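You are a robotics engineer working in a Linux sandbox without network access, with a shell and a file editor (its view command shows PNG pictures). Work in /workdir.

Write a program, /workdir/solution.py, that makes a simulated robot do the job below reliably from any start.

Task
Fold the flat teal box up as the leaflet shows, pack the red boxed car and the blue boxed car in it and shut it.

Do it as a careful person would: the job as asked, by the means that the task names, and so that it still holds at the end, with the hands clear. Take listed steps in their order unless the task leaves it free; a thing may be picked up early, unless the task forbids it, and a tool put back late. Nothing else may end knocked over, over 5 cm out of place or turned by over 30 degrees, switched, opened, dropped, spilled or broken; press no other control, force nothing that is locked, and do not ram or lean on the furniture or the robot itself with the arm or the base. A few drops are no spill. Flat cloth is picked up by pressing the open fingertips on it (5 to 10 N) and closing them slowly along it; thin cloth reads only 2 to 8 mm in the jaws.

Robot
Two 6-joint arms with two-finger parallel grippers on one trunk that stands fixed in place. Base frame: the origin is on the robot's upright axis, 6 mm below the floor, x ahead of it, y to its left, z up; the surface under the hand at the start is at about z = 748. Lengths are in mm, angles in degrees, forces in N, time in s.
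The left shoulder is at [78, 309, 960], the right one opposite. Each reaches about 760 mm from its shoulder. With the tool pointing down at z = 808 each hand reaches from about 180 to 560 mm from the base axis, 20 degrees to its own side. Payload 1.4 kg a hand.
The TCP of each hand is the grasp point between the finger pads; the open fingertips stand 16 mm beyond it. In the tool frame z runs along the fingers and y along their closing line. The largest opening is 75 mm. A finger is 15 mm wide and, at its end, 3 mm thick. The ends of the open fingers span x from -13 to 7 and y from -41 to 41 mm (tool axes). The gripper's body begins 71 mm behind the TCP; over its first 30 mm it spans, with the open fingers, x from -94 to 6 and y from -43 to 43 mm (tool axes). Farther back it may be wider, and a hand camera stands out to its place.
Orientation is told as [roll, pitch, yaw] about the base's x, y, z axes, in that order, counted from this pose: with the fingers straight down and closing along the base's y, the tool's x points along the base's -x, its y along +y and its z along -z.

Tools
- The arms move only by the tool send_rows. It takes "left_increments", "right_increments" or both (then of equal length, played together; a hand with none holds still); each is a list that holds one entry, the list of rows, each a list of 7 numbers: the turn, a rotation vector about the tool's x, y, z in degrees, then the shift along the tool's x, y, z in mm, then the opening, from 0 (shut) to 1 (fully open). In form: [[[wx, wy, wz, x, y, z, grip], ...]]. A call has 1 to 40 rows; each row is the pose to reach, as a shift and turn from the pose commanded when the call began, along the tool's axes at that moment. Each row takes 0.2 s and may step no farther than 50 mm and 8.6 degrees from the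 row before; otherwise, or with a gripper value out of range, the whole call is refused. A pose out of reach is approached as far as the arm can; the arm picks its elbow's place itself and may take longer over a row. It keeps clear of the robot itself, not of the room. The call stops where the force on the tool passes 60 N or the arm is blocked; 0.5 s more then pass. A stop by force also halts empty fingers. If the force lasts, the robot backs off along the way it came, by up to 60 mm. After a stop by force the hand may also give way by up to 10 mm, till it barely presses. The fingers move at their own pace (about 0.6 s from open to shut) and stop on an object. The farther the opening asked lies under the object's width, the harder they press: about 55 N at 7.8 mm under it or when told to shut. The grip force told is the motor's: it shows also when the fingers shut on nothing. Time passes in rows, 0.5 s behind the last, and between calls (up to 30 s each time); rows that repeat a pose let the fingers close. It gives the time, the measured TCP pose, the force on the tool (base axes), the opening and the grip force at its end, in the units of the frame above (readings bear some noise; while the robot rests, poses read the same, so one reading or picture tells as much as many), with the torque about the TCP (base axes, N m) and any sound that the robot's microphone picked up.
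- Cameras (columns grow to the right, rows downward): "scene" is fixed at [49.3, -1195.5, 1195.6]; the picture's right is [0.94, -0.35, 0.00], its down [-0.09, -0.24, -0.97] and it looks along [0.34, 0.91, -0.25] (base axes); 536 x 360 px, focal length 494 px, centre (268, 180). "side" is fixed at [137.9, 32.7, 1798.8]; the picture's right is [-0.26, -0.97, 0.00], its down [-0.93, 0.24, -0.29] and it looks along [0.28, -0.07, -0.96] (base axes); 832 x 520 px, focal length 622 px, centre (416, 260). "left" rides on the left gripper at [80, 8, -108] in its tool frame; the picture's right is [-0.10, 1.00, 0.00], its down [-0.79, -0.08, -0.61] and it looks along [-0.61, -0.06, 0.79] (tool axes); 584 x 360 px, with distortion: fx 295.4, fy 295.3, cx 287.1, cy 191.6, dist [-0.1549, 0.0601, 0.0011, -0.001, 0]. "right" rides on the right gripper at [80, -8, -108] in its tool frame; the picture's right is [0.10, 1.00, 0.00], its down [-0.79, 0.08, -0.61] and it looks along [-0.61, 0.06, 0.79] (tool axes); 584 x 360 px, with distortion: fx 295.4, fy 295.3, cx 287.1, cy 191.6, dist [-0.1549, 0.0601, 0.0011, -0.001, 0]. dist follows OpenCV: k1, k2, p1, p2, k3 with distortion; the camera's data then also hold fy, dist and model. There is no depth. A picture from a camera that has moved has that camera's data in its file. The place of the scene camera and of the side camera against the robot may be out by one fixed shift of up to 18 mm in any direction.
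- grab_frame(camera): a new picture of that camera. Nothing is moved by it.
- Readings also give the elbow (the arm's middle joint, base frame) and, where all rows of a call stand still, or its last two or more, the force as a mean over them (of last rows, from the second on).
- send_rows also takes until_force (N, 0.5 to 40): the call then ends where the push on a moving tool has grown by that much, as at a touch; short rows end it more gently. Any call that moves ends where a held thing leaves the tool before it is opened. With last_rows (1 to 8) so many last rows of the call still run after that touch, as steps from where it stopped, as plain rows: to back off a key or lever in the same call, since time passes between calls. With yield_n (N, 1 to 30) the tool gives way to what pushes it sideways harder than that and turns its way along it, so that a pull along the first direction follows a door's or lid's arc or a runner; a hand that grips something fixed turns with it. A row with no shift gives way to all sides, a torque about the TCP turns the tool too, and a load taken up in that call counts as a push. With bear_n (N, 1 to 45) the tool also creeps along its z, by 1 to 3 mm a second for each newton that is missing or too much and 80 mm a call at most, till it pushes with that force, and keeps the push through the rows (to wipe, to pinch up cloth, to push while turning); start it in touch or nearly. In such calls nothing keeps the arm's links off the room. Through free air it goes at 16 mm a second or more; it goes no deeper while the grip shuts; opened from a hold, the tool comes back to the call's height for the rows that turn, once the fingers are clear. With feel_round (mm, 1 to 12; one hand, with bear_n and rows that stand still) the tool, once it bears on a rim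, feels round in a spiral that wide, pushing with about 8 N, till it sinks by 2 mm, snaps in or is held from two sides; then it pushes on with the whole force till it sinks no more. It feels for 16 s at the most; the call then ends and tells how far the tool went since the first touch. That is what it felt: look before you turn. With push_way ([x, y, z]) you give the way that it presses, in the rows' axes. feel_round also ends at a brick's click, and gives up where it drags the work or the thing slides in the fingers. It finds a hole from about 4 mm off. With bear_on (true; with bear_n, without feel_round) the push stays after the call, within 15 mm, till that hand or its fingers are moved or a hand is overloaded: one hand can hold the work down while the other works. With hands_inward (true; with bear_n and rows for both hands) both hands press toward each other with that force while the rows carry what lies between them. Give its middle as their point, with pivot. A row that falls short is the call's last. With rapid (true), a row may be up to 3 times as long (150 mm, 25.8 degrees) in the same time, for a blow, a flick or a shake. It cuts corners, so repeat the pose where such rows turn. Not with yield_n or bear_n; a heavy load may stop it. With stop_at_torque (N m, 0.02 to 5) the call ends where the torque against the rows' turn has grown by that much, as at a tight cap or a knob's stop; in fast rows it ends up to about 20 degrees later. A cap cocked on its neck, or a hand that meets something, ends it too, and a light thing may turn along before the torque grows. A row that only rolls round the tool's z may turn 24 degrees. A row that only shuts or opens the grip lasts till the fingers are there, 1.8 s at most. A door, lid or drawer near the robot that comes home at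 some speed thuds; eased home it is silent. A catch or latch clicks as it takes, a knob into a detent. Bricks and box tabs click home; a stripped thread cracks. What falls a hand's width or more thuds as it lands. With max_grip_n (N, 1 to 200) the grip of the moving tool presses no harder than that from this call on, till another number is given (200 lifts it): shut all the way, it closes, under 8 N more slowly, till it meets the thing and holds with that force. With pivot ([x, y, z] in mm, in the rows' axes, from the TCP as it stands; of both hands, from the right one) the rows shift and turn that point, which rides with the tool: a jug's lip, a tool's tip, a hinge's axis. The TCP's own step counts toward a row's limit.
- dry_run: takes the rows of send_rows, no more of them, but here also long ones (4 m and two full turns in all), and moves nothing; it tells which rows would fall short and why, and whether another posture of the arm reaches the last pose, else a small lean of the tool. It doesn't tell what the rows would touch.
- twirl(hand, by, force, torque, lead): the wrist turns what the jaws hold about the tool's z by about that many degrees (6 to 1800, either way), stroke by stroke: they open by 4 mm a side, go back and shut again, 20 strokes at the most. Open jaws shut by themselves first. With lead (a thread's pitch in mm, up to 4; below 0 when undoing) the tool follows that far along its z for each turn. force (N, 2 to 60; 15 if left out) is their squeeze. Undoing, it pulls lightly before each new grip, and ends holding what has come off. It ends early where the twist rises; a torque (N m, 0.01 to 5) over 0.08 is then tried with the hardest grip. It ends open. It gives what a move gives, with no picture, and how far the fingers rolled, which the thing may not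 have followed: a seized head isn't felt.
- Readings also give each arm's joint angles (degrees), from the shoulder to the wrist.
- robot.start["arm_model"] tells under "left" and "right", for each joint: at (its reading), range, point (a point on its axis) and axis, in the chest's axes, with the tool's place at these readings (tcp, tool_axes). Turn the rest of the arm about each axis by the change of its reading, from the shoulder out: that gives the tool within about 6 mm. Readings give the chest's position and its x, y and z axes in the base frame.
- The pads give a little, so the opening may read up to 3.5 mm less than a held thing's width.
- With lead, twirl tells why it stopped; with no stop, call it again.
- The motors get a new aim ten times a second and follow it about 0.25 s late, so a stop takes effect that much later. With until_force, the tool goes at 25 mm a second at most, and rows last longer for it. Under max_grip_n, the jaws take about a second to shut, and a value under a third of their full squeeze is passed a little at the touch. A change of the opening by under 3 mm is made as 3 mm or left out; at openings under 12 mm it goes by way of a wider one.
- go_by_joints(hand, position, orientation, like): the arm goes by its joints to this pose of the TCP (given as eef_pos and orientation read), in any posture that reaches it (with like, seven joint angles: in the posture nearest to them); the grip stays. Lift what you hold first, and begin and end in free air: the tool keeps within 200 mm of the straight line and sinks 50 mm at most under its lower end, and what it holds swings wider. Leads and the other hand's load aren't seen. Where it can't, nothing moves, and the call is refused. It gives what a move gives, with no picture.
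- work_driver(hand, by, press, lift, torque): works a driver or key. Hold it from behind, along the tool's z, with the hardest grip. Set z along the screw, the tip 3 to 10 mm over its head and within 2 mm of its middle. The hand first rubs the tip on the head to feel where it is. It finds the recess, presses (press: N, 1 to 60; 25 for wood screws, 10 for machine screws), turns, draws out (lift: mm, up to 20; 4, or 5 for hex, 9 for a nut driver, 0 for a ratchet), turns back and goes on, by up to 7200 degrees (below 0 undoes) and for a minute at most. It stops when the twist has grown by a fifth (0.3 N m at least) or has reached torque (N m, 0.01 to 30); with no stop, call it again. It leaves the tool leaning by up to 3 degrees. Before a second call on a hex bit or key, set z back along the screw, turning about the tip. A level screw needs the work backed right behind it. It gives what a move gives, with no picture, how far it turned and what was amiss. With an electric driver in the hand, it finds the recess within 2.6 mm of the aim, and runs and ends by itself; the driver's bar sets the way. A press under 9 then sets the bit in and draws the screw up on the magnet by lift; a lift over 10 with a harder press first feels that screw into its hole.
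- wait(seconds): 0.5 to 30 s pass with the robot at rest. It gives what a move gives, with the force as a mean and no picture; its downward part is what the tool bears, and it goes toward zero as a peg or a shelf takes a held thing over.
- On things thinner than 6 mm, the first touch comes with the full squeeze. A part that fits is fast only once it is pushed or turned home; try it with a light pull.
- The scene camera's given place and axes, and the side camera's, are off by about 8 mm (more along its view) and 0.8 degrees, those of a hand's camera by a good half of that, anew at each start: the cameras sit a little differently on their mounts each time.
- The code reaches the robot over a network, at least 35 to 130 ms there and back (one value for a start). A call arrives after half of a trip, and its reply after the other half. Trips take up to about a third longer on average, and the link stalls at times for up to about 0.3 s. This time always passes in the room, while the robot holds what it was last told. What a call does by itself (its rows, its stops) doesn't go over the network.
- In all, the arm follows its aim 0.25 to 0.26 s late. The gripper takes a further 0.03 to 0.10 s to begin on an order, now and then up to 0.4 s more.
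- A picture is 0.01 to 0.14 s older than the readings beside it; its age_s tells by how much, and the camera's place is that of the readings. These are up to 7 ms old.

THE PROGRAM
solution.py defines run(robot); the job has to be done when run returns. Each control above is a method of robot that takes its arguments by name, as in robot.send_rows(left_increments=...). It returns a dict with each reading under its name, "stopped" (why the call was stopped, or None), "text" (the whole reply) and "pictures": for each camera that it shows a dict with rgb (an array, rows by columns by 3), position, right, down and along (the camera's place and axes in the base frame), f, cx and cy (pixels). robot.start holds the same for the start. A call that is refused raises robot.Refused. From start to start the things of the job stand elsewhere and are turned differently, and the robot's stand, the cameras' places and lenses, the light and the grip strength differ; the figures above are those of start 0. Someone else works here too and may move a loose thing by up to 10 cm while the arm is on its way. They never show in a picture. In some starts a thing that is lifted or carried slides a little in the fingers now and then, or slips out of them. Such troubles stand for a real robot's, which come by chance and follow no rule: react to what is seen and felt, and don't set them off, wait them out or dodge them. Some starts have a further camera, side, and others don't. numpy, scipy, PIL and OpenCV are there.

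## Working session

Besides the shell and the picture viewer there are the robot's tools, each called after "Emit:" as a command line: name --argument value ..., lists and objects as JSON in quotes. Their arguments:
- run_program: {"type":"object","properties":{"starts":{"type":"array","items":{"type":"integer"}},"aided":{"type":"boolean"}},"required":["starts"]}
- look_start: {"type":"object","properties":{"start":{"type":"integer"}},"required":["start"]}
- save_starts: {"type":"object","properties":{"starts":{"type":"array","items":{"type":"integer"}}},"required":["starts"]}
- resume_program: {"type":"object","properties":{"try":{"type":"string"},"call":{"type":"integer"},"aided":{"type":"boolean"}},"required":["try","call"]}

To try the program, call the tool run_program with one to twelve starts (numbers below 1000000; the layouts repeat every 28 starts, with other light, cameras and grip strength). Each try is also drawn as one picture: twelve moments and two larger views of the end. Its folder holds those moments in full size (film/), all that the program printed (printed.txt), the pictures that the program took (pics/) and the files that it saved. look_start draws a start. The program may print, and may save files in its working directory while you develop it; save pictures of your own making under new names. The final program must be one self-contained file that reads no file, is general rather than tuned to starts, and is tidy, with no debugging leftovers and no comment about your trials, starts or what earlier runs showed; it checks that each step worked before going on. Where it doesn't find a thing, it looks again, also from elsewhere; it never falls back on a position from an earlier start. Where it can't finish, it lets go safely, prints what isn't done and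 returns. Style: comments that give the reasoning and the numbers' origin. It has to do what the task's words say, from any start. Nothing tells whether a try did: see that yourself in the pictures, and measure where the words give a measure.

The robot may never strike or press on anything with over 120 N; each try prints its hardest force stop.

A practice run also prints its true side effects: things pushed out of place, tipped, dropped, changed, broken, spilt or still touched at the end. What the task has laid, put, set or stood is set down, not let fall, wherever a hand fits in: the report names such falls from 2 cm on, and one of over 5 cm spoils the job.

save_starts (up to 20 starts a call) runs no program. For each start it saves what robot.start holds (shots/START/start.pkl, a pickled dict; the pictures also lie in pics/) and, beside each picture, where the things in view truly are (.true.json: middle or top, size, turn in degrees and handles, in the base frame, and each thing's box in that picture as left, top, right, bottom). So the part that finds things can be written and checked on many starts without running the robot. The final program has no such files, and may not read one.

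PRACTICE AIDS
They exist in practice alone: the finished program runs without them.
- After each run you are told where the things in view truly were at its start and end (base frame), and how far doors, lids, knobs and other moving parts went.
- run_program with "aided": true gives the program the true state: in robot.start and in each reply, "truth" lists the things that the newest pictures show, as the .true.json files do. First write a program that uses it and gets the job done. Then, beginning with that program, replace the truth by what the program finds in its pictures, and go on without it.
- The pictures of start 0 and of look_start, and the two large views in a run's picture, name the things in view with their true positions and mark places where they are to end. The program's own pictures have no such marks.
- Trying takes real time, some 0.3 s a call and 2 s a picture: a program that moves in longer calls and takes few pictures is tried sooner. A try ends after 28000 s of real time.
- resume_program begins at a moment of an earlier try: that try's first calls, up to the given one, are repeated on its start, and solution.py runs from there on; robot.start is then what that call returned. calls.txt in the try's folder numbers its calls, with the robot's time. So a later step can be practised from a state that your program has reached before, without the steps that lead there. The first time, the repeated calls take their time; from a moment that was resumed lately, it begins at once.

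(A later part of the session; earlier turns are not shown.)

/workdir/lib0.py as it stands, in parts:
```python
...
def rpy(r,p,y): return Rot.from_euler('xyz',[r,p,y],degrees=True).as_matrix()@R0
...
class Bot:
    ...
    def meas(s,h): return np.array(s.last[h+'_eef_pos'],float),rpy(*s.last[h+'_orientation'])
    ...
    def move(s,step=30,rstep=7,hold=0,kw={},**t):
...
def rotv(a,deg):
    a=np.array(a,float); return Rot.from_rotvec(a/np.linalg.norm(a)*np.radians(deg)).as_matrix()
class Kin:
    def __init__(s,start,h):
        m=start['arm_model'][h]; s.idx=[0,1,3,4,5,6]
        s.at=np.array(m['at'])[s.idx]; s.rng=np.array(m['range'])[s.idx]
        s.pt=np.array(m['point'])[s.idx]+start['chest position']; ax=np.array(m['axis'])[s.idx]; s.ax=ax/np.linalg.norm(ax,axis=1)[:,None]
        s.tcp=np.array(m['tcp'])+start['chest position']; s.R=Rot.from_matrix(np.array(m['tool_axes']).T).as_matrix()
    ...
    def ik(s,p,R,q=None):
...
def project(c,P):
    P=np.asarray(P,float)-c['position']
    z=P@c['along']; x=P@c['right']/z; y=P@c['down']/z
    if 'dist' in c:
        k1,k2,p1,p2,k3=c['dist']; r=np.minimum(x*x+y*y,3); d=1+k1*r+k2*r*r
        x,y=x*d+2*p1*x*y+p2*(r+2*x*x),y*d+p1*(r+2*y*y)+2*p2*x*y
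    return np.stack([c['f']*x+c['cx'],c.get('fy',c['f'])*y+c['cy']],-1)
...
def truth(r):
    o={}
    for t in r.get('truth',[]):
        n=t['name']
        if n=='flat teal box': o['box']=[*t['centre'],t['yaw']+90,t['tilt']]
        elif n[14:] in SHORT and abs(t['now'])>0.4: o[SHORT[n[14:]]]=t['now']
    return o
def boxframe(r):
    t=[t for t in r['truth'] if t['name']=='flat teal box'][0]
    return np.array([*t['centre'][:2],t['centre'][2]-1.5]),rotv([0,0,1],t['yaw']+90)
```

```bash
cd /workdir; cat > solution.py <<'E'
import sys; sys.path.insert(0,'/workdir')
from lib0 import *
def run(robot):
    b=Bot(robot); o,B=boxframe(robot.start)
    def at(uvz,R,pt,g):
        R=B@R; return (o+B@np.array(uvz,float)-R@np.array(pt,float),R,g)
    def rel(h,pt):
        p,R=b.meas(h); return np.round(B.T@(p+R@np.array(pt)-o),1)
    def T(tag,h='right',pt=(0,-39,16)): print(tag,rel(h,pt),b.last[h+'_ft_force'],truth(b.last))
    RL=rpy(-20,0,0); RR=rpy(50,0,0); lo=(0,-39,16); tip=(0,0,16)
    b.move(left=at((0,60,180),RL,tip,0),right=at((0,-140,180),RR,lo,1))
    b.move(left=at((0,60,15),RL,tip,0),right=at((0,-135,15),RR,lo,1))
    robot.grab_frame(camera='side')
    r=b.move(left=(*b.cmd['left'],0),hold=8,kw=dict(bear_n=10,bear_on=True,push_way=list(b.cmd['left'][1].T@[0,0,-1]))); T('Lbear','left',tip)
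    r=b.move(right=(*b.cmd['right'],1),hold=8,kw=dict(bear_n=4,push_way=list(b.cmd['right'][1].T@[0,0,-1]))); T('Rbear'); print([l for l in r['text'].split('\n') if not l.startswith(('left','right','chest'))])
    b.cmd['right']=b.meas('right')
    z0=rel('right',lo)[2]
    robot.grab_frame(camera='right')
    for v in (-128,-122,-118,-114,-110):
        b.move(right=at((0,v,z0),RR,lo,1),step=3); T('slide')
    robot.grab_frame(camera='right');robot.grab_frame(camera='side')
    for v,z in ((-110,4),(-109,8),(-107,14),(-103,20),(-95,25),(-85,30),(-79,30)):
        b.move(right=at((0,v,z0+z),RR,lo,1),step=3); T('lift')
    robot.grab_frame(camera='right');robot.grab_frame(camera='side')
    b.move(right=at((0,-135,z0+30),RR,lo,1),step=10); T('back')
    robot.grab_frame(camera='right')
E
```

```text
(no output)
```

Emit:
run_program --starts '[6]' --aided true

```text
start 6: the program ran to its end; ended at 26 s after 24 calls; force stops 0; side effects: car box is still touched; picture: runs/006_start6/film.png
truly, at the start (base frame, mm): flat teal box middle [438.0, -33.0, 737.0], turned -83.0 degrees; boxed car middle [379.0, 178.0, 750.0], turned -63.0 degrees; flat teal box inside top [440.0, -33.0, 738.0], turned -83.0 degrees; boxed car middle [303.0, -311.0, 751.0], turned -69.0 degrees; carburetor middle [279.0, -494.0, 747.0], turned -96.0 degrees; block battery middle [338.0, 425.0, 745.0], turned -96.0 degrees; knurled top nut middle [337.0, 501.0, 746.0], turned 174.0 degrees; battery cover middle [329.0, 346.0, 747.0], turned -96.0 degrees; crank pulley middle [293.0, -415.0, 744.0], turned -96.0 degrees; square mast middle [473.0, 370.0, 815.0], turned -96.0 degrees; white lamp pod middle [344.0, 591.0, 747.0], turned -96.0 degrees; finned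 valve cover middle [388.0, -506.0, 745.0], turned -96.0 degrees; intake manifold middle [402.0, -427.0, 746.0], turned -96.0 degrees; start tree base middle [487.0, 539.0, 754.0], turned -96.0 degrees; model engine leaflet middle [551.0, -656.0, 868.0], turned -96.0 degrees
truly, at the end (base frame, mm): flat teal box middle [439.0, -34.0, 737.0], turned -83.0 degrees; boxed car middle [379.0, 178.0, 750.0], turned -63.0 degrees; flat teal box inside top [440.0, -33.0, 738.0], turned -83.0 degrees; boxed car middle [303.0, -311.0, 751.0], turned -69.0 degrees; flat teal box left side middle [427.0, 64.0, 737.0], turned to 0.0 degrees (shut 90.0, open 0.0); flat teal box right side middle [451.0, -131.0, 737.0], turned to 0.9 degrees (shut 90.0, open 0.0); flat teal box left back ear middle [516.0, 74.0, 737.0], turned to 0.0 degrees (shut 90.0, open 0.0); flat teal box left front ear middle [335.0, 52.0, 737.0], turned to 0.0 degrees (shut 90.0, open 0.0); flat teal box right front ear middle [358.0, -142.0, 737.0], turned to 0.0 degrees (shut 90.0, open 0.0); flat teal box back wall middle [529.0, -23.0, 737.0], turned to 0.0 degrees (shut 90.0, open 0.0); flat teal box front wall middle [349.0, -45.0, 737.0], turned to 0.0 degrees (shut 90.0, open 0.0); flat teal box right back ear middle [540.0, -120.0, 737.0], turned to 0.1 degrees (shut 90.0, open 0.0); flat teal box wall top middle [324.0, -48.0, 737.0], turned to -0.0 degrees (shut 90.0, open 0.0); flat teal box inner wall middle [300.0, -51.0, 737.0], turned to -0.0 degrees (shut 90.0, open 0.0); flat teal box left lid wing middle [606.0, 75.0, 737.0], turned to 0.0 degrees (shut 90.0, open 0.0); flat teal box lid middle [614.0, -12.0, 737.0], turned to -0.0 degrees (shut 90.0, open 0.0)
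truly, parts that move: flat teal box left side turns from 90 (shut) to 0 (open) degrees: 0 at the start, 0 to 0 on the way, 0 at the end; flat teal box left front ear turns from 90 (shut) to 0 (open) degrees: -0 at the start, -0 to -0 on the way, 0 at the end; flat teal box right side turns from 90 (shut) to 0 (open) degrees: 0 at the start, 0 to 1.7 on the way, 0.9 at the end; flat teal box left back ear turns from 90 (shut) to 0 (open) degrees: 0 at the start, 0 to 0 on the way, 0 at the end; flat teal box front wall turns from 90 (shut) to 0 (open) degrees: -0 at the start, -0 to -0 on the way, 0 at the end; flat teal box back wall turns from 90 (shut) to 0 (open) degrees: -0 at the start, -0 to -0 on the way, 0 at the end; flat teal box wall top turns from 90 (shut) to 0 (open) degrees: -0 at the start, -0 to -0 on the way, -0 at the end; flat teal box right front ear turns from 90 (shut) to 0 (open) degrees: -0 at the start, -0 to -0 on the way, 0 at the end
Lbear [ 2.1 58.8 -0.8] [-2.7, 1.8, 6.7] {'box': [438.0, -33.0, 737.0, 7.0, 0]}
Rbear [   3.4 -136.2    1.5] [-3.5, 0.0, 5.0] {'box': [439.0, -34.0, 737.0, 7.0, 0]}
['t: 10.2']
slide [   3.  -135.3    1.6] [5.8, -5.1, 5.0] {'box': [439.0, -34.0, 737.0, 7.0, 0]}
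slide [   2.9 -135.     1.3] [2.4, -7.8, 7.1] {'box': [439.0, -34.0, 737.0, 7.0, 0]}
slide [   2.9 -134.9    1.4] [2.0, -8.1, 5.8] {'box': [439.0, -34.0, 737.0, 7.0, 0]}
slide [   2.9 -134.7    1.4] [3.1, -9.2, 5.0] {'box': [439.0, -34.0, 737.0, 7.0, 0]}
slide [   2.9 -134.4    1.4] [2.5, -10.5, 5.6] {'box': [439.0, -34.0, 737.0, 7.0, 0]}
lift [   2.8 -134.3    1.5] [3.7, -9.5, 4.2] {'box': [439.0, -34.0, 737.0, 7.0, 0]}
lift [   1.1 -118.9    1.4] [3.8, -4.0, 2.4] {'box': [439.0, -34.0, 737.0, 7.0, 0]}
lift [   1.9 -118.8    1.6] [3.9, -4.8, 1.6] {'box': [439.0, -34.0, 737.0, 7.0, 0]}
lift [  -0.2 -118.7    1.5] [-1.3, -4.1, -0.7] {'box': [439.0, -34.0, 737.0, 7.0, 0]}
lift [   2.2 -117.8    3.1] [4.1, -5.7, -1.6] {'box': [439.0, -34.0, 737.0, 7.0, 0]}
lift [   1.8 -117.3    4.2] [4.2, -9.0, -1.3] {'box': [439.0, -34.0, 737.0, 7.0, 0], 'RS': 1.7}
lift [   1.8 -116.7    3.7] [1.3, -10.4, 0.1] {'box': [439.0, -34.0, 737.0, 7.0, 0], 'RS': 1.2}
back [  -0.5 -135.4   20.1] [-5.7, 1.4, -0.2] {'box': [439.0, -34.0, 737.0, 7.0, 0], 'RS': 0.9}
```

```bash
cd /workdir; cat > solution.py <<'E'
import sys; sys.path.insert(0,'/workdir')
from lib0 import *
def run(robot):
    b=Bot(robot); o,B=boxframe(robot.start); pics=[]
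    K={h:Kin(robot.start,h) for h in('left','right')}
    rng=np.random.default_rng(1)
    park={'left':([300,280,960],rpy(0,-10,-20),1),'right':([300,-280,960],rpy(0,-10,20),1)}
    b.move(**park)
    for h,sg in(('right',-1),('left',1)):
        n=0
        while n<22:
            R=rpy(rng.uniform(-15,45)*-sg,rng.uniform(-35,20),-sg*rng.uniform(-20,100))
            z=rng.choice([45,70,120,180])
            aim=o+B@[rng.uniform(-90,90),rng.uniform(-50,50),0]
            d=R@[-0.5,0,0.86]; cam=aim-d/-d[2]*(z+115)
            p=cam-R@[80,0,-108]
            q,e,m=K[h].ik(p,R)
            low=min((p+R@np.array(x))[2] for x in([0,40,16],[0,-40,16],[-94,65,-55],[-94,-65,-55],[95,0,-105]))
            if e>1 or m<12 or low<o[2]+40 or p[0]<250 or p[1]*sg<-40: continue
            b.move(**{h:(p,R,1 if n%4 else 0)},hold=2 if n%4>1 else 4); n+=1
            r=robot.grab_frame(camera=h); pics.append((h,r['pictures'][h],b.log[-1],b.cmd[h]))
        b.move(**{h:(b.cmd[h][0]*[1,1,0]+[0,0,950],rpy(0,-20,-sg*20),1)})
        b.move(**{h:park[h]})
    print(robot.dry_run(left_increments=[[[0,0,0,0,0,1,1]]]))
    pickle.dump((robot.start,pics),open('pics.pkl','wb'))
E
```

```text
(no output)
```

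Emit:
run_program --starts '[6,20]' --aided true

```text
start 6: the program ran to its end; ended at 138 s after 94 calls; force stops 0; side effects: none; picture: runs/007_start6/film.png
truly, at the start (base frame, mm): flat teal box middle [438.0, -33.0, 737.0], turned -83.0 degrees; boxed car middle [379.0, 178.0, 750.0], turned -63.0 degrees; flat teal box inside top [440.0, -33.0, 738.0], turned -83.0 degrees; boxed car middle [303.0, -311.0, 751.0], turned -69.0 degrees; carburetor middle [279.0, -494.0, 747.0], turned -96.0 degrees; block battery middle [338.0, 425.0, 745.0], turned -96.0 degrees; knurled top nut middle [337.0, 501.0, 746.0], turned 174.0 degrees; battery cover middle [329.0, 346.0, 747.0], turned -96.0 degrees; crank pulley middle [293.0, -415.0, 744.0], turned -96.0 degrees; square mast middle [473.0, 370.0, 815.0], turned -96.0 degrees; white lamp pod middle [344.0, 591.0, 747.0], turned -96.0 degrees; finned valve cover middle [388.0, -506.0, 745.0], turned -96.0 degrees; intake manifold middle [402.0, -427.0, 746.0], turned -96.0 degrees; start tree base middle [487.0, 539.0, 754.0], turned -96.0 degrees; model engine leaflet middle [551.0, -656.0, 868.0], turned -96.0 degrees
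truly, at the end (base frame, mm): flat teal box middle [438.0, -33.0, 737.0], turned -83.0 degrees; boxed car middle [379.0, 178.0, 750.0], turned -63.0 degrees; flat teal box inside top [440.0, -33.0, 738.0], turned -83.0 degrees; boxed car middle [303.0, -311.0, 751.0], turned -69.0 degrees; battery cover middle [329.0, 346.0, 747.0], turned -96.0 degrees; square mast middle [473.0, 370.0, 815.0], turned -96.0 degrees; crank pulley middle [293.0, -415.0, 744.0], turned -96.0 degrees; block battery middle [338.0, 425.0, 745.0], turned -96.0 degrees; flat teal box right front ear middle [358.0, -142.0, 737.0], turned to -0.0 degrees (shut 90.0, open 0.0); intake manifold middle [402.0, -427.0, 746.0], turned -96.0 degrees; carburetor middle [279.0, -494.0, 747.0], turned -96.0 degrees; flat teal box right side middle [450.0, -131.0, 737.0], turned to 0.0 degrees (shut 90.0, open 0.0); knurled top nut middle [337.0, 501.0, 746.0], turned 174.0 degrees; flat teal box left front ear middle [334.0, 53.0, 737.0], turned to -0.0 degrees (shut 90.0, open 0.0); flat teal box inner wall middle [299.0, -50.0, 737.0], turned to 0.0 degrees (shut 90.0, open 0.0); flat teal box wall top middle [323.0, -47.0, 737.0], turned to -0.0 degrees (shut 90.0, open 0.0)
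truly, parts that move: flat teal box right front ear turns from 90 (shut) to 0 (open) degrees: -0 at the start, -0 to -0 on the way, -0 at the end; flat teal box right side turns from 90 (shut) to 0 (open) degrees: 0 at the start, 0 to 0 on the way, 0 at the end; flat teal box inner wall turns from 90 (shut) to 0 (open) degrees: 0 at the start, 0 to 0 on the way, 0 at the end; flat teal box left front ear turns from 90 (shut) to 0 (open) degrees: -0 at the start, -0 to -0 on the way, -0 at the end; flat teal box wall top turns from 90 (shut) to 0 (open) degrees: -0 at the start, -0 to -0 on the way, -0 at the end; flat teal box right back ear turns from 90 (shut) to 0 (open) degrees: 0 at the start, 0 to 0 on the way, 0 at the end; flat teal box front wall turns from 90 (shut) to 0 (open) degrees: -0 at the start, -0 to -0 on the way, -0 at the end; flat teal box back wall turns from 90 (shut) to 0 (open) degrees: -0 at the start, -0 to -0 on the way, -0 at the end
 'tilt': 0, 'foot_top_z': [735.0, 738.0]}, {'name': 'boxed car', 'centre': [379.0, 178.0, 750.0], 'size': [79.0, 33.0, 29.0], 'yaw': -63.0, 'tilt': 0, 'foot_top_z': [735.0, 765.0]}, {'name': 'flat teal box inside', 'top': [440.0, -33.0, 738.0], 'size': [126.0, 101.0], 'yaw': -83.0}, {'name': 'boxed car', 'centre': [303.0, -311.0, 751.0], 'size': [79.0, 33.0, 29.0], 'yaw': -69.0, 'tilt': 1, 'foot_top_z': [735.0, 766.0]}, {'name': 'battery cover', 'centre': [329.0, 346.0, 747.0], 'size': [36.0, 57.0, 21.0], 'yaw': -96.0, 'tilt': 0, 'foot_top_z': [737.0, 758.0]}, {'name': 'square mast', 'centre': [473.0, 370.0, 815.0], 'size': [11.0, 11.0, 148.0], 'yaw': -96.0, 'tilt': 0, 'foot_top_z': [741.0, 889.0]}, {'name': 'crank pulley', 'centre': [293.0, -415.0, 744.0], 'size': [30.0, 30.0, 14.0], 'yaw': -96.0, 'tilt': 0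, 'foot_top_z': [737.0, 751.0]}, {'name': 'block battery', 'centre': [338.0, 425.0, 745.0], 'size': [26.0, 48.0, 18.0], 'yaw': -96.0, 'tilt': 0, 'foot_top_z': [737.0, 754.0]}, {'name': 'flat teal box right front ear', 'centre': [358.0, -142.0, 737.0], 'handles': [[337.0, -140.0, 737.0]], 'moves': 'turns', 'axis': [-0.12, 0.99, 0.0], 'pivot': [385.0, -139.0, 737.0], 'now': -0.0, 'shut_open': [90.0, 0.0]}, {'name': 'intake manifold', 'centre': [402.0, -427.0, 746.0], 'size': [34.0, 72.0, 19.0], 'yaw': -96.0, 'tilt': 0, 'foot_top_z': [737.0, 756.0]}, {'name': 'carburetor', 'centre': [279.0, -494.0, 747.0], 'size': [29.0, 45.0, 21.0], 'yaw': -96.0, 'tilt': 0, 'foot_top_z': [737.0, 758.0]}, {'name': 'flat teal box right side', 'centre': [450.0, -131.0, 737.0], 'moves': 'turns', 'axis': [-0.99, -0.12, 0.0], 'pivot': [448.0, -109.0, 737.0], 'now': 0.0, 'shut_open': [90.0, 0.0]}, {'name': 'knurled top nut', 'centre': [337.0, 501.0, 746.0], 'size': [25.0, 25.0, 19.0], 'yaw': 174.0, 'tilt': 0, 'foot_top_z': [737.0, 755.0]}, {'name': 'flat teal box left front ear', 'centre': [334.0, 53.0, 737.0], 'handles': [[315.0, 41.0, 737.0]], 'moves': 'turns', 'axis': [-0.12, 0.99, 0.0], 'pivot': [361.0, 57.0, 737.0], 'now': -0.0, 'shut_open': [90.0, 0.0]}, {'name': 'flat teal box inner wall', 'centre': [299.0, -50.0, 737.0], 'handles': [[286.0, -52.0, 737.0]], 'moves': 'turns', 'axis': [-0.12, 0.99, 0.0], 'pivot': [320.0, -48.0, 737.0], 'now': 0.0, 'shut_open': [90.0, 0.0]}, {'name': 'flat teal box wall top', 'centre': [323.0, -47.0, 737.0], 'moves': 'turns', 'axis': [-0.12, 0.99, 0.0], 'pivot': [327.0, -47.0, 737.0], 'now': -0.0, 'shut_open': [90.0, 0.0]}], 'pictures': {}}

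start 20: the program ran to its end; ended at 136 s after 94 calls; force stops 0; side effects: none; picture: runs/007_start20/film.png
truly, at the start (base frame, mm): flat teal box middle [401.0, -14.0, 742.0], turned -98.0 degrees; boxed car middle [461.0, 234.0, 756.0], turned 92.0 degrees; flat teal box inside top [403.0, -14.0, 744.0], turned -98.0 degrees; boxed car middle [426.0, -188.0, 756.0], turned 161.0 degrees; battery cover middle [338.0, 420.0, 754.0], turned -94.0 degrees; block battery middle [344.0, 499.0, 751.0], turned -94.0 degrees; square mast middle [480.0, 450.0, 826.0], turned -94.0 degrees; flat teal box right front ear middle [296.0, -99.0, 742.0], turned to -0.0 degrees (shut 90.0, open 0.0); knurled top nut middle [339.0, 575.0, 752.0], turned 176.0 degrees; flat teal box right side middle [388.0, -112.0, 742.0], turned to 0.0 degrees (shut 90.0, open 0.0); flat teal box front wall middle [311.0, -2.0, 742.0], turned to -0.0 degrees (shut 90.0, open 0.0); flat teal box wall top middle [287.0, 2.0, 742.0], turned to -0.0 degrees (shut 90.0, open 0.0); flat teal box inner wall middle [262.0, 5.0, 742.0], turned to 0.0 degrees (shut 90.0, open 0.0); white lamp pod middle [342.0, 665.0, 753.0], turned -94.0 degrees; crank pulley middle [334.0, -342.0, 749.0], turned -94.0 degrees; flat teal box right back ear middle [477.0, -124.0, 742.0], turned to 0.0 degrees (shut 90.0, open 0.0)
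truly, at the end (base frame, mm): flat teal box middle [401.0, -14.0, 742.0], turned -98.0 degrees; boxed car middle [461.0, 234.0, 756.0], turned 92.0 degrees; flat teal box inside top [403.0, -14.0, 744.0], turned -98.0 degrees; boxed car middle [426.0, -188.0, 756.0], turned 161.0 degrees; crank pulley middle [334.0, -342.0, 749.0], turned -94.0 degrees; battery cover middle [338.0, 420.0, 754.0], turned -94.0 degrees; carburetor middle [324.0, -421.0, 753.0], turned -94.0 degrees; intake manifold middle [444.0, -350.0, 753.0], turned -94.0 degrees; flat teal box right front ear middle [296.0, -99.0, 742.0], turned to -0.0 degrees (shut 90.0, open 0.0); square mast middle [480.0, 450.0, 826.0], turned -94.0 degrees; flat teal box left front ear middle [323.0, 96.0, 742.0], turned to -0.0 degrees (shut 90.0, open 0.0); flat teal box right side middle [388.0, -112.0, 742.0], turned to 0.0 degrees (shut 90.0, open 0.0); finned valve cover middle [434.0, -429.0, 750.0], turned -94.0 degrees; block battery middle [344.0, 499.0, 751.0], turned -94.0 degrees; flat teal box left side middle [415.0, 83.0, 742.0], turned to 0.0 degrees (shut 90.0, open 0.0); flat teal box right back ear middle [477.0, -124.0, 742.0], turned to 0.0 degrees (shut 90.0, open 0.0)
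truly, parts that move: flat teal box right front ear turns from 90 (shut) to 0 (open) degrees: -0 at the start, -0 to -0 on the way, -0 at the end; flat teal box right side turns from 90 (shut) to 0 (open) degrees: 0 at the start, 0 to 0 on the way, 0 at the end; flat teal box front wall turns from 90 (shut) to 0 (open) degrees: -0 at the start, -0 to -0 on the way, -0 at the end; flat teal box wall top turns from 90 (shut) to 0 (open) degrees: -0 at the start, -0 to -0 on the way, -0 at the end; flat teal box inner wall turns from 90 (shut) to 0 (open) degrees: 0 at the start, 0 to 0 on the way, 0 at the end; flat teal box right back ear turns from 90 (shut) to 0 (open) degrees: 0 at the start, 0 to 0 on the way, 0 at the end; flat teal box left front ear turns from 90 (shut) to 0 (open) degrees: -0 at the start, -0 to -0 on the way, -0 at the end; flat teal box left side turns from 90 (shut) to 0 (open) degrees: 0 at the start, 0 to 0 on the way, 0 at the end
ilt': 0, 'foot_top_z': [741.0, 744.0]}, {'name': 'boxed car', 'centre': [461.0, 234.0, 756.0], 'size': [89.0, 37.0, 30.0], 'yaw': 92.0, 'tilt': 0, 'foot_top_z': [741.0, 771.0]}, {'name': 'flat teal box inside', 'top': [403.0, -14.0, 744.0], 'size': [126.0, 101.0], 'yaw': -98.0}, {'name': 'boxed car', 'centre': [426.0, -188.0, 756.0], 'size': [89.0, 37.0, 30.0], 'yaw': 161.0, 'tilt': 0, 'foot_top_z': [741.0, 771.0]}, {'name': 'crank pulley', 'centre': [334.0, -342.0, 749.0], 'size': [29.0, 29.0, 13.0], 'yaw': -94.0, 'tilt': 0, 'foot_top_z': [742.0, 756.0]}, {'name': 'battery cover', 'centre': [338.0, 420.0, 754.0], 'size': [39.0, 61.0, 23.0], 'yaw': -94.0, 'tilt': 0, 'foot_top_z': [742.0, 765.0]}, {'name': 'carburetor', 'centre': [324.0, -421.0, 753.0], 'size': [29.0, 45.0, 22.0], 'yaw': -94.0, 'tilt': 0, 'foot_top_z':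 [742.0, 764.0]}, {'name': 'intake manifold', 'centre': [444.0, -350.0, 753.0], 'size': [32.0, 69.0, 22.0], 'yaw': -94.0, 'tilt': 0, 'foot_top_z': [742.0, 765.0]}, {'name': 'flat teal box right front ear', 'centre': [296.0, -99.0, 742.0], 'handles': [[276.0, -92.0, 742.0]], 'moves': 'turns', 'axis': [0.14, 0.99, 0.0], 'pivot': [323.0, -103.0, 742.0], 'now': -0.0, 'shut_open': [90.0, 0.0]}, {'name': 'square mast', 'centre': [480.0, 450.0, 826.0], 'size': [12.0, 12.0, 158.0], 'yaw': -94.0, 'tilt': 0, 'foot_top_z': [747.0, 906.0]}, {'name': 'flat teal box left front ear', 'centre': [323.0, 96.0, 742.0], 'handles': [[301.0, 90.0, 742.0]], 'moves': 'turns', 'axis': [0.14, 0.99, 0.0], 'pivot': [350.0, 93.0, 742.0], 'now': -0.0, 'shut_open': [90.0, 0.0]}, {'name': 'flat teal box right side', 'centre': [388.0, -112.0, 742.0], 'moves': 'turns', 'axis': [-0.99, 0.14, 0.0], 'pivot': [391.0, -90.0, 742.0], 'now': 0.0, 'shut_open': [90.0, 0.0]}, {'name': 'finned valve cover', 'centre': [434.0, -429.0, 750.0], 'size': [26.0, 96.0, 16.0], 'yaw': -94.0, 'tilt': 0, 'foot_top_z': [742.0, 758.0]}, {'name': 'block battery', 'centre': [344.0, 499.0, 751.0], 'size': [26.0, 48.0, 18.0], 'yaw': -94.0, 'tilt': 0, 'foot_top_z': [742.0, 760.0]}, {'name': 'flat teal box left side', 'centre': [415.0, 83.0, 742.0], 'moves': 'turns', 'axis': [0.99, -0.14, 0.0], 'pivot': [412.0, 62.0, 742.0], 'now': 0.0, 'shut_open': [90.0, 0.0]}, {'name': 'flat teal box right back ear', 'centre': [477.0, -124.0, 742.0], 'handles': [[495.0, -122.0, 742.0]], 'moves': 'turns', 'axis': [-0.14, -0.99, 0.0], 'pivot': [453.0, -121.0, 742.0], 'now': 0.0, 'shut_open': [90.0, 0.0]}], 'pictures': {}}
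```

```bash
cd /workdir; cut -c1-300 runs/007_start6/printed.txt; python3 -c "
from lib0 import *
ims=[]
for s,idx in ((6,(3,30)),(20,(5,28))):
  st,P=pickle.load(open(f'runs/007_start{s}/pics.pkl','rb'))
  for i in idx: ims.append(cv2.resize(P[i][1]['rgb'][:,:,::-1],None,fx=1.5,fy=1.5,interpolation=cv2.INTER_CUBIC))
cv2.imwrite('v/a.png',np.vstack([np.hstack(ims[:2]),np.hstack(ims[2:])]))
"
```

```text
{'stopped': None, 'text': 'every row is in reach', 'every row is in reach': '', 'truth': [{'name': 'flat teal box', 'centre': [438.0, -33.0, 737.0], 'size': [153.0, 138.0, 3.0], 'yaw': -83.0, 'tilt': 0, 'foot_top_z': [735.0, 738.0]}, {'name': 'boxed car', 'centre': [379.0, 178.0, 750.0], 'size': [79
```

View /workdir/v/a.png

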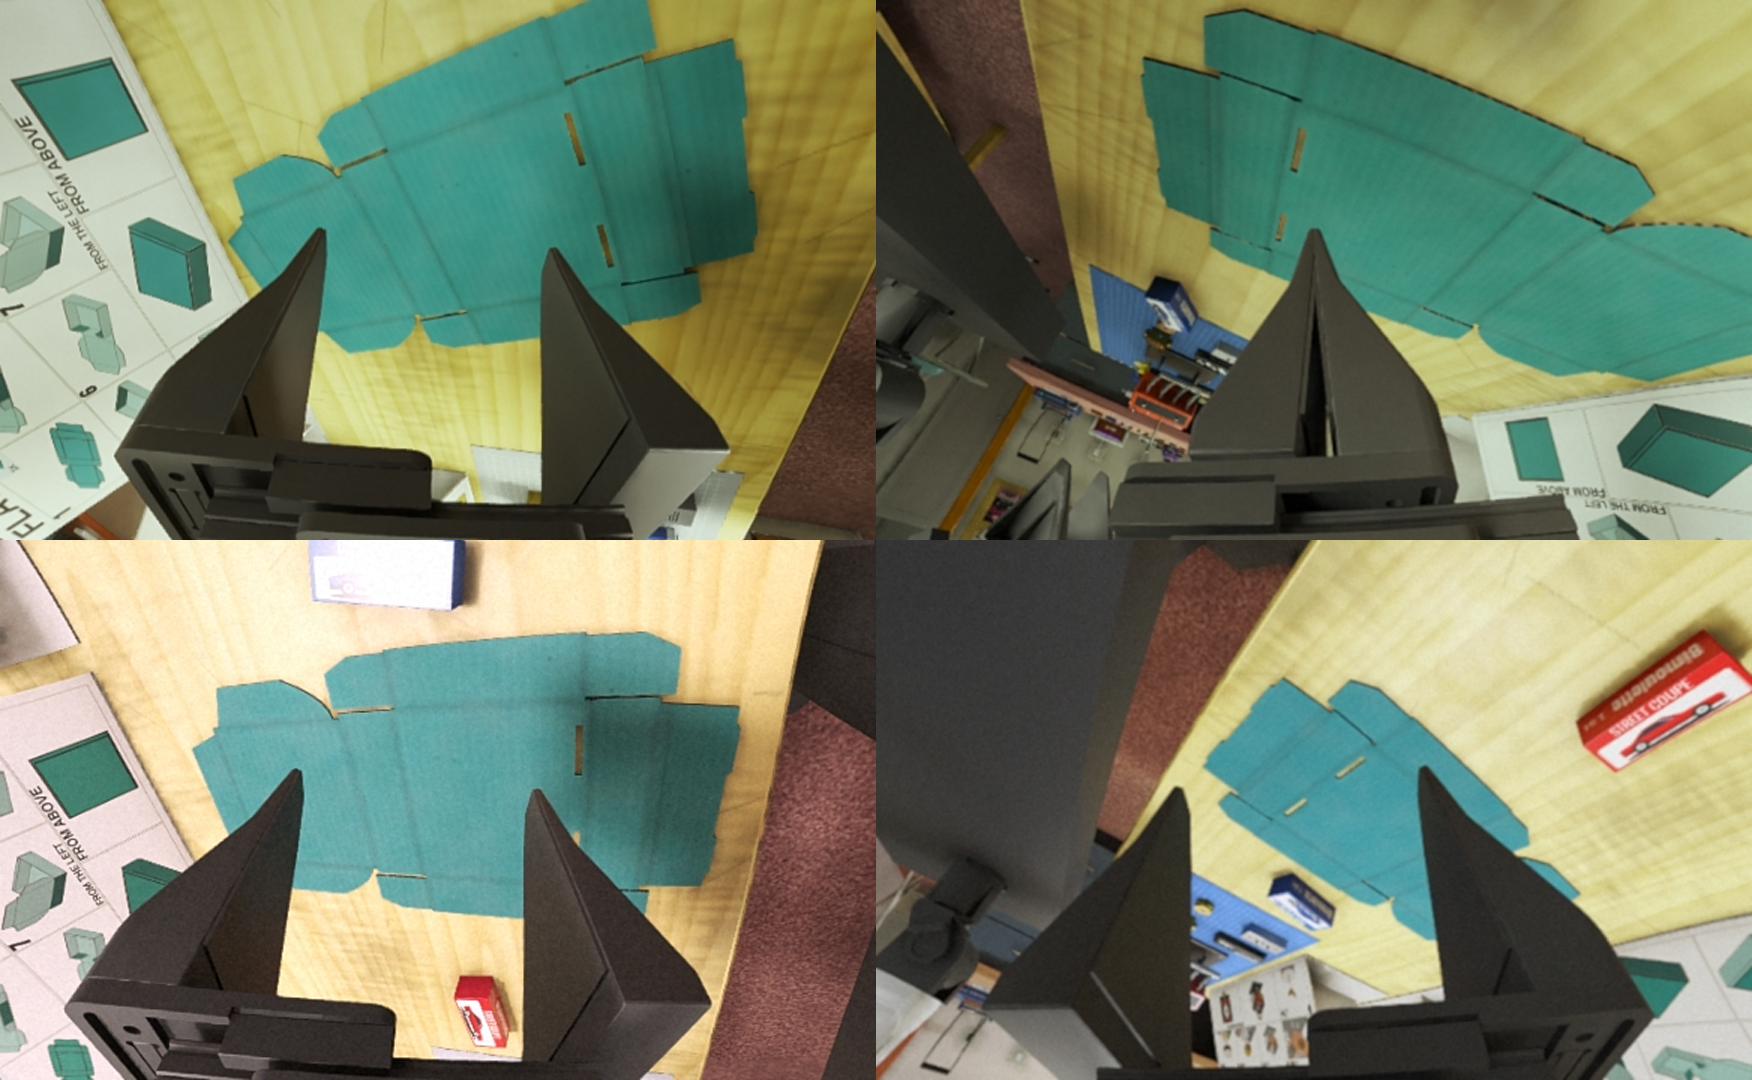

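```bash
cd /workdir; cat > vis0.py <<'E'
from lib0 import *
from scipy.ndimage import map_coordinates
def mirror(half): return half+[(u,-v) for u,v in half[::-1]]
def flip(poly): return [(u,-v) for u,v in poly[::-1]]
SIDE=[(-66.5,76.5),(66.5,76.5),(66.5,120),(-66.5,120)]
FE=[(-65.6,80),(-65.6,118.2),(-102,118.2),(-121,108),(-121,80)]
BE=[(65.6,80),(116.3,80),(116.3,108),(98,118),(65.6,118)]
WING=[(120,71.8),(234,71.8),(222,106.8),(157,106.8),(145,100.5),(135,94),(126,85.5),(121.5,79)]
PANELS={
 'base':(None,None,None,mirror([(69,76.5),(-69,76.5)])),
 'LS':('base',(0,76.5),(1,0),SIDE),'RS':('base',(0,-76.5),(-1,0),flip(SIDE)),
 'LFE':('LS',(-65.6,0),(0,1),FE),'RFE':('RS',(-65.6,0),(0,1),flip(FE)),
 'LBE':('LS',(65.6,0),(0,-1),BE),'RBE':('RS',(65.6,0),(0,-1),flip(BE)),
 'FW':('base',(-69,0),(0,1),mirror([(-69,77.3),(-111.9,77.3)])),
 'WT':('FW',(-111.9,0),(0,1),mirror([(-111.9,74),(-118.8,74)])),
 'IW':('WT',(-118.8,0),(0,1),mirror([(-118.8,74),(-160.3,71.5),(-160.3,59.5),(-163.2,59.5),(-163.2,25.5),(-160.3,25.5)])),
 'BW':('base',(69.2,0),(0,-1),mirror([(112.1,76.5),(69.2,76.5)])),
 'LID':('BW',(112.1,0),(0,-1),mirror([(240.5,72.3),(112.1,72.3)])),
 'LW':('LID',(0,71.8),(1,0),WING),'RW':('LID',(0,-71.8),(-1,0),flip(WING)),
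 'FL':('LID',(240.5,0),(0,-1),mirror([(276.3,55),(240.5,67)])),
}
def frames(ang):
    F={'base':(np.eye(3),np.zeros(3))}
    for n,(par,pv,ax,_) in PANELS.items():
        if par:
            R=rotv([*ax,0],ang.get(n,0)); c=np.array([*pv,1.5]); Rp,tp=F[par]
            F[n]=(Rp@R,Rp@(c-R@c)+tp)
    return F
def inpoly(P,poly):
    poly=np.asarray(poly,float); x,y=P[:,0,None],P[:,1,None]; a=poly; b=np.roll(poly,-1,0)
    with np.errstate(all='ignore'):
        c=((a[:,1]>y)!=(b[:,1]>y))&(x<(b[:,0]-a[:,0])*(y-a[:,1])/(b[:,1]-a[:,1])+a[:,0])
    return c.sum(1)%2==1
def edge_samples(step=3.):
    out=[]
    for n,(_,_,_,poly) in PANELS.items():
        p=np.array(poly,float); area=np.sum(p[:,0]*np.roll(p[:,1],-1)-p[:,1]*np.roll(p[:,0],-1))
        for i,(a,b) in enumerate(zip(p,np.roll(p,-1,0))):
            L=np.linalg.norm(b-a)
            if L<5: continue
            t=(b-a)/L; nn=np.array([t[1],-t[0]])*np.sign(area); k=max(1,int((L-3)/step))
            for s in (np.arange(k)+.5)/k*(L-3)+1.5:
                q=a+t*s; o=(q+nn*1.0)[None]
                if any(inpoly(o,PANELS[m][3])[0] for m in PANELS): continue
                out.append((n,q,t,nn,i))
    return out
ES=edge_samples()
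E_N=np.array([e[0] for e in ES]);E_P=np.array([e[1] for e in ES]);E_T=np.array([e[2] for e in ES]);E_O=np.array([e[3] for e in ES]);E_I=np.array([e[4] for e in ES])
def teal(rgb):
    f=rgb.astype(np.float32); return (f[...,1]+f[...,2]-2*f[...,0])/(f.sum(2)+40)
def hit(F,eye,P,skip=None):
    """first panel crossing along eye->P (param t) """
    T=np.full(len(P),np.inf)
    for n,(R,t) in F.items():
        e=(eye-t)@R; q=(P-t)@R
        with np.errstate(all='ignore'): s=(1.5-e[2])/(q[:,2]-e[2])
        m=(s>0)&inpoly((e+(q-e)*s[:,None])[:,:2],PANELS[n][3])
        if skip is not None: m&=skip!=n
        T=np.where(m,np.minimum(T,s),T)
    return T
def campose(c): return np.array([c['right'],c['down'],c['along']]).T,np.array(c['position'],float)
def proj(c,Rc,pc,P): return project({**c,'position':pc,'right':Rc[:,0],'down':Rc[:,1],'along':Rc[:,2]},P)
def finger_mask(c,h,w,grow=5):
    Rc=np.array([[-.1,1,0],[-.79,-.08,-.61],[-.61,-.06,.79]]).T*[[1],[1],[1]]; pc=np.array([80,8,-108.])
    if h=='right': Rc=np.array([[.1,1,0],[-.79,.08,-.61],[-.61,.06,.79]]).T; pc=np.array([80,-8,-108.])
    m=np.zeros(c['rgb'].shape[:2],np.uint8)
    for s in(-1,1):
        P=np.array([(x,s*(w/2+y),z) for z,x0,t in((17,-7,3),(-20,-42,12),(-58,-94,29)) for x in(x0,7) for y in(0,t)],float)
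        cv2.fillConvexPoly(m,cv2.convexHull(proj(c,Rc,pc,P).astype(np.int32)),1)
    m[295:]=1
    return cv2.dilate(m,np.ones((2*grow+1,)*2,np.uint8))
def coarse(c,Rc,pc,ang,mask,reach=45):
    t=teal(c['rgb']); T=np.clip((t-0.08)/0.08,-1,1)*(mask==0); F=frames(ang); best=None
    T=cv2.copyMakeBorder(cv2.resize(T.astype(np.float32),None,fx=.5,fy=.5,interpolation=cv2.INTER_AREA),*[reach//2]*4,cv2.BORDER_CONSTANT,value=0)
    for roll in (-6,-3,0,3,6):
        R=Rc@rotv([0,0,1],roll); m=np.zeros((c['rgb'].shape[0]//2,c['rgb'].shape[1]//2),np.uint8)
        for n,(Rp,tp) in F.items():
            p=np.array(PANELS[n][3],float); p=np.concatenate([np.linspace(a,b,4,endpoint=False) for a,b in zip(p,np.roll(p,-1,0))])
            P=np.c_[p,np.full(len(p),1.5)]@Rp.T+tp
            if ((P-pc)@R[:,2]).min()<10: continue
            cv2.fillPoly(m,[(proj(c,R,pc,P)/2).round().astype(np.int32)],1)
        k=m.astype(np.float32); k=k-cv2.GaussianBlur(k,(0,0),6)
        S=cv2.matchTemplate(T,k,cv2.TM_CCORR); _,v,_,loc=cv2.minMaxLoc(S)
        if best is None or v>best[0]: best=(v,R,2*(np.array(loc)-reach//2))
    _,R,d=best
    return R@Rot.from_rotvec([d[1]/c['f'],-d[0]/c['f'],0]).as_matrix()
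def model_points(ang,eye,sel=None):
    F=frames(ang); P=np.zeros((len(ES),3));Tn=P.copy();O=P.copy()
    for n,(R,t) in F.items():
        m=E_N==n; e=(eye-t)@R
        facing=np.sum((e[:2]-E_P[m])*E_O[m],1)>0
        z=np.where(facing==(e[2]>1.5),ZB,3-ZB) if 0 else np.where(facing,ZB,3.) if e[2]>1.5 else np.where(facing,3-ZB,0.)
        P[m]=np.c_[E_P[m],z]@R.T+t; Tn[m]=E_T[m]@R[:,:2].T; O[m]=E_O[m]@R[:,:2].T
    return F,P,Tn,O
ZB=1.5
def measure(c,t,Rc,pc,ang,mask,rng):
    F,P,Tn,O=model_points(ang,pc)
    uv=proj(c,Rc,pc,P); d=proj(c,Rc,pc,P+Tn)-uv; n=np.c_[d[:,1],-d[:,0]]; n/=np.linalg.norm(n,axis=1)[:,None]+1e-9
    n*=np.sign(np.sum(n*(proj(c,Rc,pc,P+O)-uv),1))[:,None]
    H,W=t.shape; ok=((P-pc)@Rc[:,2]>20)&(uv[:,0]>4)&(uv[:,0]<W-5)&(uv[:,1]>4)&(uv[:,1]<H-5)
    ok[ok]&=mask[uv[ok,1].astype(int),uv[ok,0].astype(int)]==0
    dist=np.linalg.norm(P-pc,axis=1)
    ok&=hit(F,pc,P,E_N)>1-4/dist
    for k in(2.5,5,8): ok&=np.isinf(hit(F,pc,P+O*k))
    i=np.where(ok)[0]; s=np.arange(-rng-1.5,rng+1.6,.5)
    q=uv[i,None]+n[i,None]*s[None,:,None]
    pr=map_coordinates(t,[q[...,1]-.5,q[...,0]-.5],order=1,mode='nearest')
    g=pr[:,:-4]-pr[:,4:]; sg=s[2:-2]
    g=g*(pr[:,:-4]>0.03)
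    j=np.argmax((g*np.exp(-.5*(sg/rng)**2))[:,1:-1],1)+1; r=np.arange(len(i)); a,b,cc=g[r,j-1],g[r,j],g[r,j+1]
    off=sg[j]+.5*np.clip(.5*(a-cc)/np.minimum(a-2*b+cc,-1e-6),-1,1)
    good=b>0.1
    return i[good],(uv[i]+n[i]*off[:,None])[good],n[i][good],len(i)
def fit(c,Rc,pc,ang,mask,ranges=(14,8,4,2.5,2.5)):
    t=teal(c['rgb']); R0_,p0=Rc,pc
    for rng in ranges:
        i,tg,n,nv=measure(c,t,Rc,pc,ang,mask,rng)
        P=model_points(ang,pc)[1][i]
        for it in range(4):
            def res(x): return np.sum((proj(c,Rc@Rot.from_rotvec(x[:3]).as_matrix(),pc+x[3:],P)-tg)*n,1)
            r=res(np.zeros(6)); h=[1e-4]*3+[1e-2]*3; J=np.array([(res(np.eye(6)[k]*h[k])-r)/h[k] for k in range(6)]).T
            w=1/(1+(r/(rng/5))**2)
            A=J.T@(J*w[:,None])+np.diag([100]*3+[.002]*3)
            x=-np.linalg.solve(A,J.T@(w*r)); Rc=Rc@Rot.from_rotvec(x[:3]).as_matrix(); pc=pc+x[3:]
    return Rc,pc,dict(i=i,r=r,tg=tg,n=n,nv=nv,A=A,P=P)
def draw(c,Rc,pc,ang,info=None,k=2,mask=None):
    im=cv2.resize(c['rgb'][:,:,::-1],None,fx=k,fy=k,interpolation=cv2.INTER_CUBIC)
    for u in proj(c,Rc,pc,model_points(ang,pc)[1]): cv2.circle(im,tuple((u*k).clip(-1e4,1e4).astype(int)),1,(0,0,255),-1)
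    if info:
        for u in info['tg']: cv2.circle(im,tuple((u*k).astype(int)),1,(255,255,255),-1)
    if mask is not None:
        cs,_=cv2.findContours(cv2.resize(mask,None,fx=k,fy=k),0,1); cv2.drawContours(im,cs,-1,(255,0,255),1)
    return im
E
cat > cal1.py <<'E'
from vis0 import *
import vis0,time
np.set_printoptions(precision=1,suppress=True,linewidth=150)
for s in (6,20):
    st,P=pickle.load(open(f'runs/007_start{s}/pics.pkl','rb')); o,B=boxframe(st); out=[];ims=[]
    for k,(h,c,l,cmd) in enumerate(P):
        Rw,pw=campose(c); Rc,pc=B.T@Rw,B.T@(pw-o); m=finger_mask(c,h,l[h+'_grip_width'])
        R1=coarse(c,Rc,pc,{},m); R2,p2,inf=fit(c,R1,pc,{},m)
        Rt=rpy(*l[h+'_orientation']); tip=np.array(l[h+'_eef_pos'])+Rt@[0,0,16]
        D=B@R2@Rw.T; e=D@(tip-pw)+B@p2+o-tip
        if k%3==0: print(s,k,h,inf['nv'],np.sum(abs(inf['r'])<1),'rms %.2f'%np.median(abs(inf['r'])),'rot',Rot.from_matrix(D).as_rotvec(degrees=True),'tip',e)
        out.append((R2,p2,inf))
        if k in(3,30): ims.append(draw(c,R2,p2,{},inf,mask=m))
    pickle.dump(out,open(f'runs/007_start{s}/fit.pkl','wb'))
cv2.imwrite('v/a.png',np.vstack(ims))
E
time python3 cal1.py
```

```text
6 0 right 326 320 rms 0.22 rot [ 0.6 -3.5 -0.5] tip [ 2.9 -2.2  1.3]
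6 3 right 309 305 rms 0.16 rot [ 1.9 -2.8 -0.4] tip [-2.8  4.7  6.1]
6 6 right 190 189 rms 0.09 rot [ 1.8 -2.6 -0.6] tip [-4.3  5.   5.3]
6 9 right 144 140 rms 0.13 rot [ 0.3 -3.3  0.1] tip [-0.9 -1.9 -1.7]
6 12 right 341 338 rms 0.15 rot [ 1.5 -3.  -0.6] tip [0.5 0.1 7.3]
6 15 right 331 322 rms 0.14 rot [-0.  -3.4 -0.4] tip [ 2.5 -5.2  3.9]
6 18 right 208 203 rms 0.13 rot [ 0.9 -3.3 -0. ] tip [ 1.2  0.4 -1.7]
6 21 right 266 264 rms 0.11 rot [ 1.9 -2.3 -0.7] tip [-5.5  7.1  6.9]
6 24 left 270 268 rms 0.13 rot [-4.5 -2.6  6.8] tip [  0.8 -13.1  10.8]
6 27 left 176 172 rms 0.10 rot [-3.  -3.2  7.1] tip [ 3.9 -8.6  7.8]
6 30 left 302 297 rms 0.15 rot [ 0.5 -1.8  6.2] tip [-5.6 -5.4  0.6]
6 33 left 215 208 rms 0.15 rot [-4.6 -3.9  6.6] tip [ -1.9 -14.8   5. ]
6 36 left 131 129 rms 0.16 rot [-1.  -4.1  7.2] tip [  8.2 -11.1  -5.5]
6 39 left 149 146 rms 0.11 rot [-0.3 -0.8  5.6] tip [ 1.5 -6.8  3. ]
6 42 left 251 239 rms 0.18 rot [ 0.7 -1.4  5.6] tip [-3.9 -5.8  0.6]
20 0 right 220 217 rms 0.14 rot [-1.2 -1.3  0.4] tip [ 1.1  2.8 -1.7]
20 3 right 240 239 rms 0.12 rot [-1.1 -1.1  0.6] tip [-1.   3.4 -1.4]
20 6 right 312 308 rms 0.23 rot [-0.8 -1.3  0.3] tip [-3.8 -2.9 -1.5]
20 9 right 228 226 rms 0.12 rot [-1.1 -1.1  0.3] tip [-1.2  2.7 -2.2]
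20 12 right 282 276 rms 0.10 rot [-1.2 -1.5  0.1] tip [-1.6  1.8 -2.8]
20 15 right 238 232 rms 0.17 rot [-1.1 -1.1 -0.1] tip [-3.4 -0.4 -2.7]
20 18 right 179 176 rms 0.15 rot [-1.1 -1.4  0.9] tip [-2.7  0.4 -0.9]
20 21 right 238 234 rms 0.23 rot [-1.2 -1.   0.4] tip [-4.6  1.8 -1.6]
20 24 left 284 281 rms 0.11 rot [1.4 2.2 1.7] tip [ 5.6 12.9 -6.9]
20 27 left 195 191 rms 0.12 rot [1.1 2.6 1.8] tip [ 3.9 10.9 -6.9]
20 30 left 334 325 rms 0.15 rot [1.1 2.8 1.6] tip [ 3.6  5.1 -1.6]
20 33 left 107 103 rms 0.16 rot [1.9 2.6 1.6] tip [ 4.9  9.2 -4.8]
20 36 left 263 261 rms 0.10 rot [1.1 3.  1.2] tip [ 3.9  2.2 -1.1]
20 39 left 114 111 rms 0.12 rot [0.8 3.7 1.2] tip [ 4.1  5.  -5.4]
20 42 left 349 341 rms 0.12 rot [0.2 3.5 1.6] tip [ 2.5  4.7 -5.4]
real	0m9.677s
user	0m9.344s
sys	0m0.199s
```

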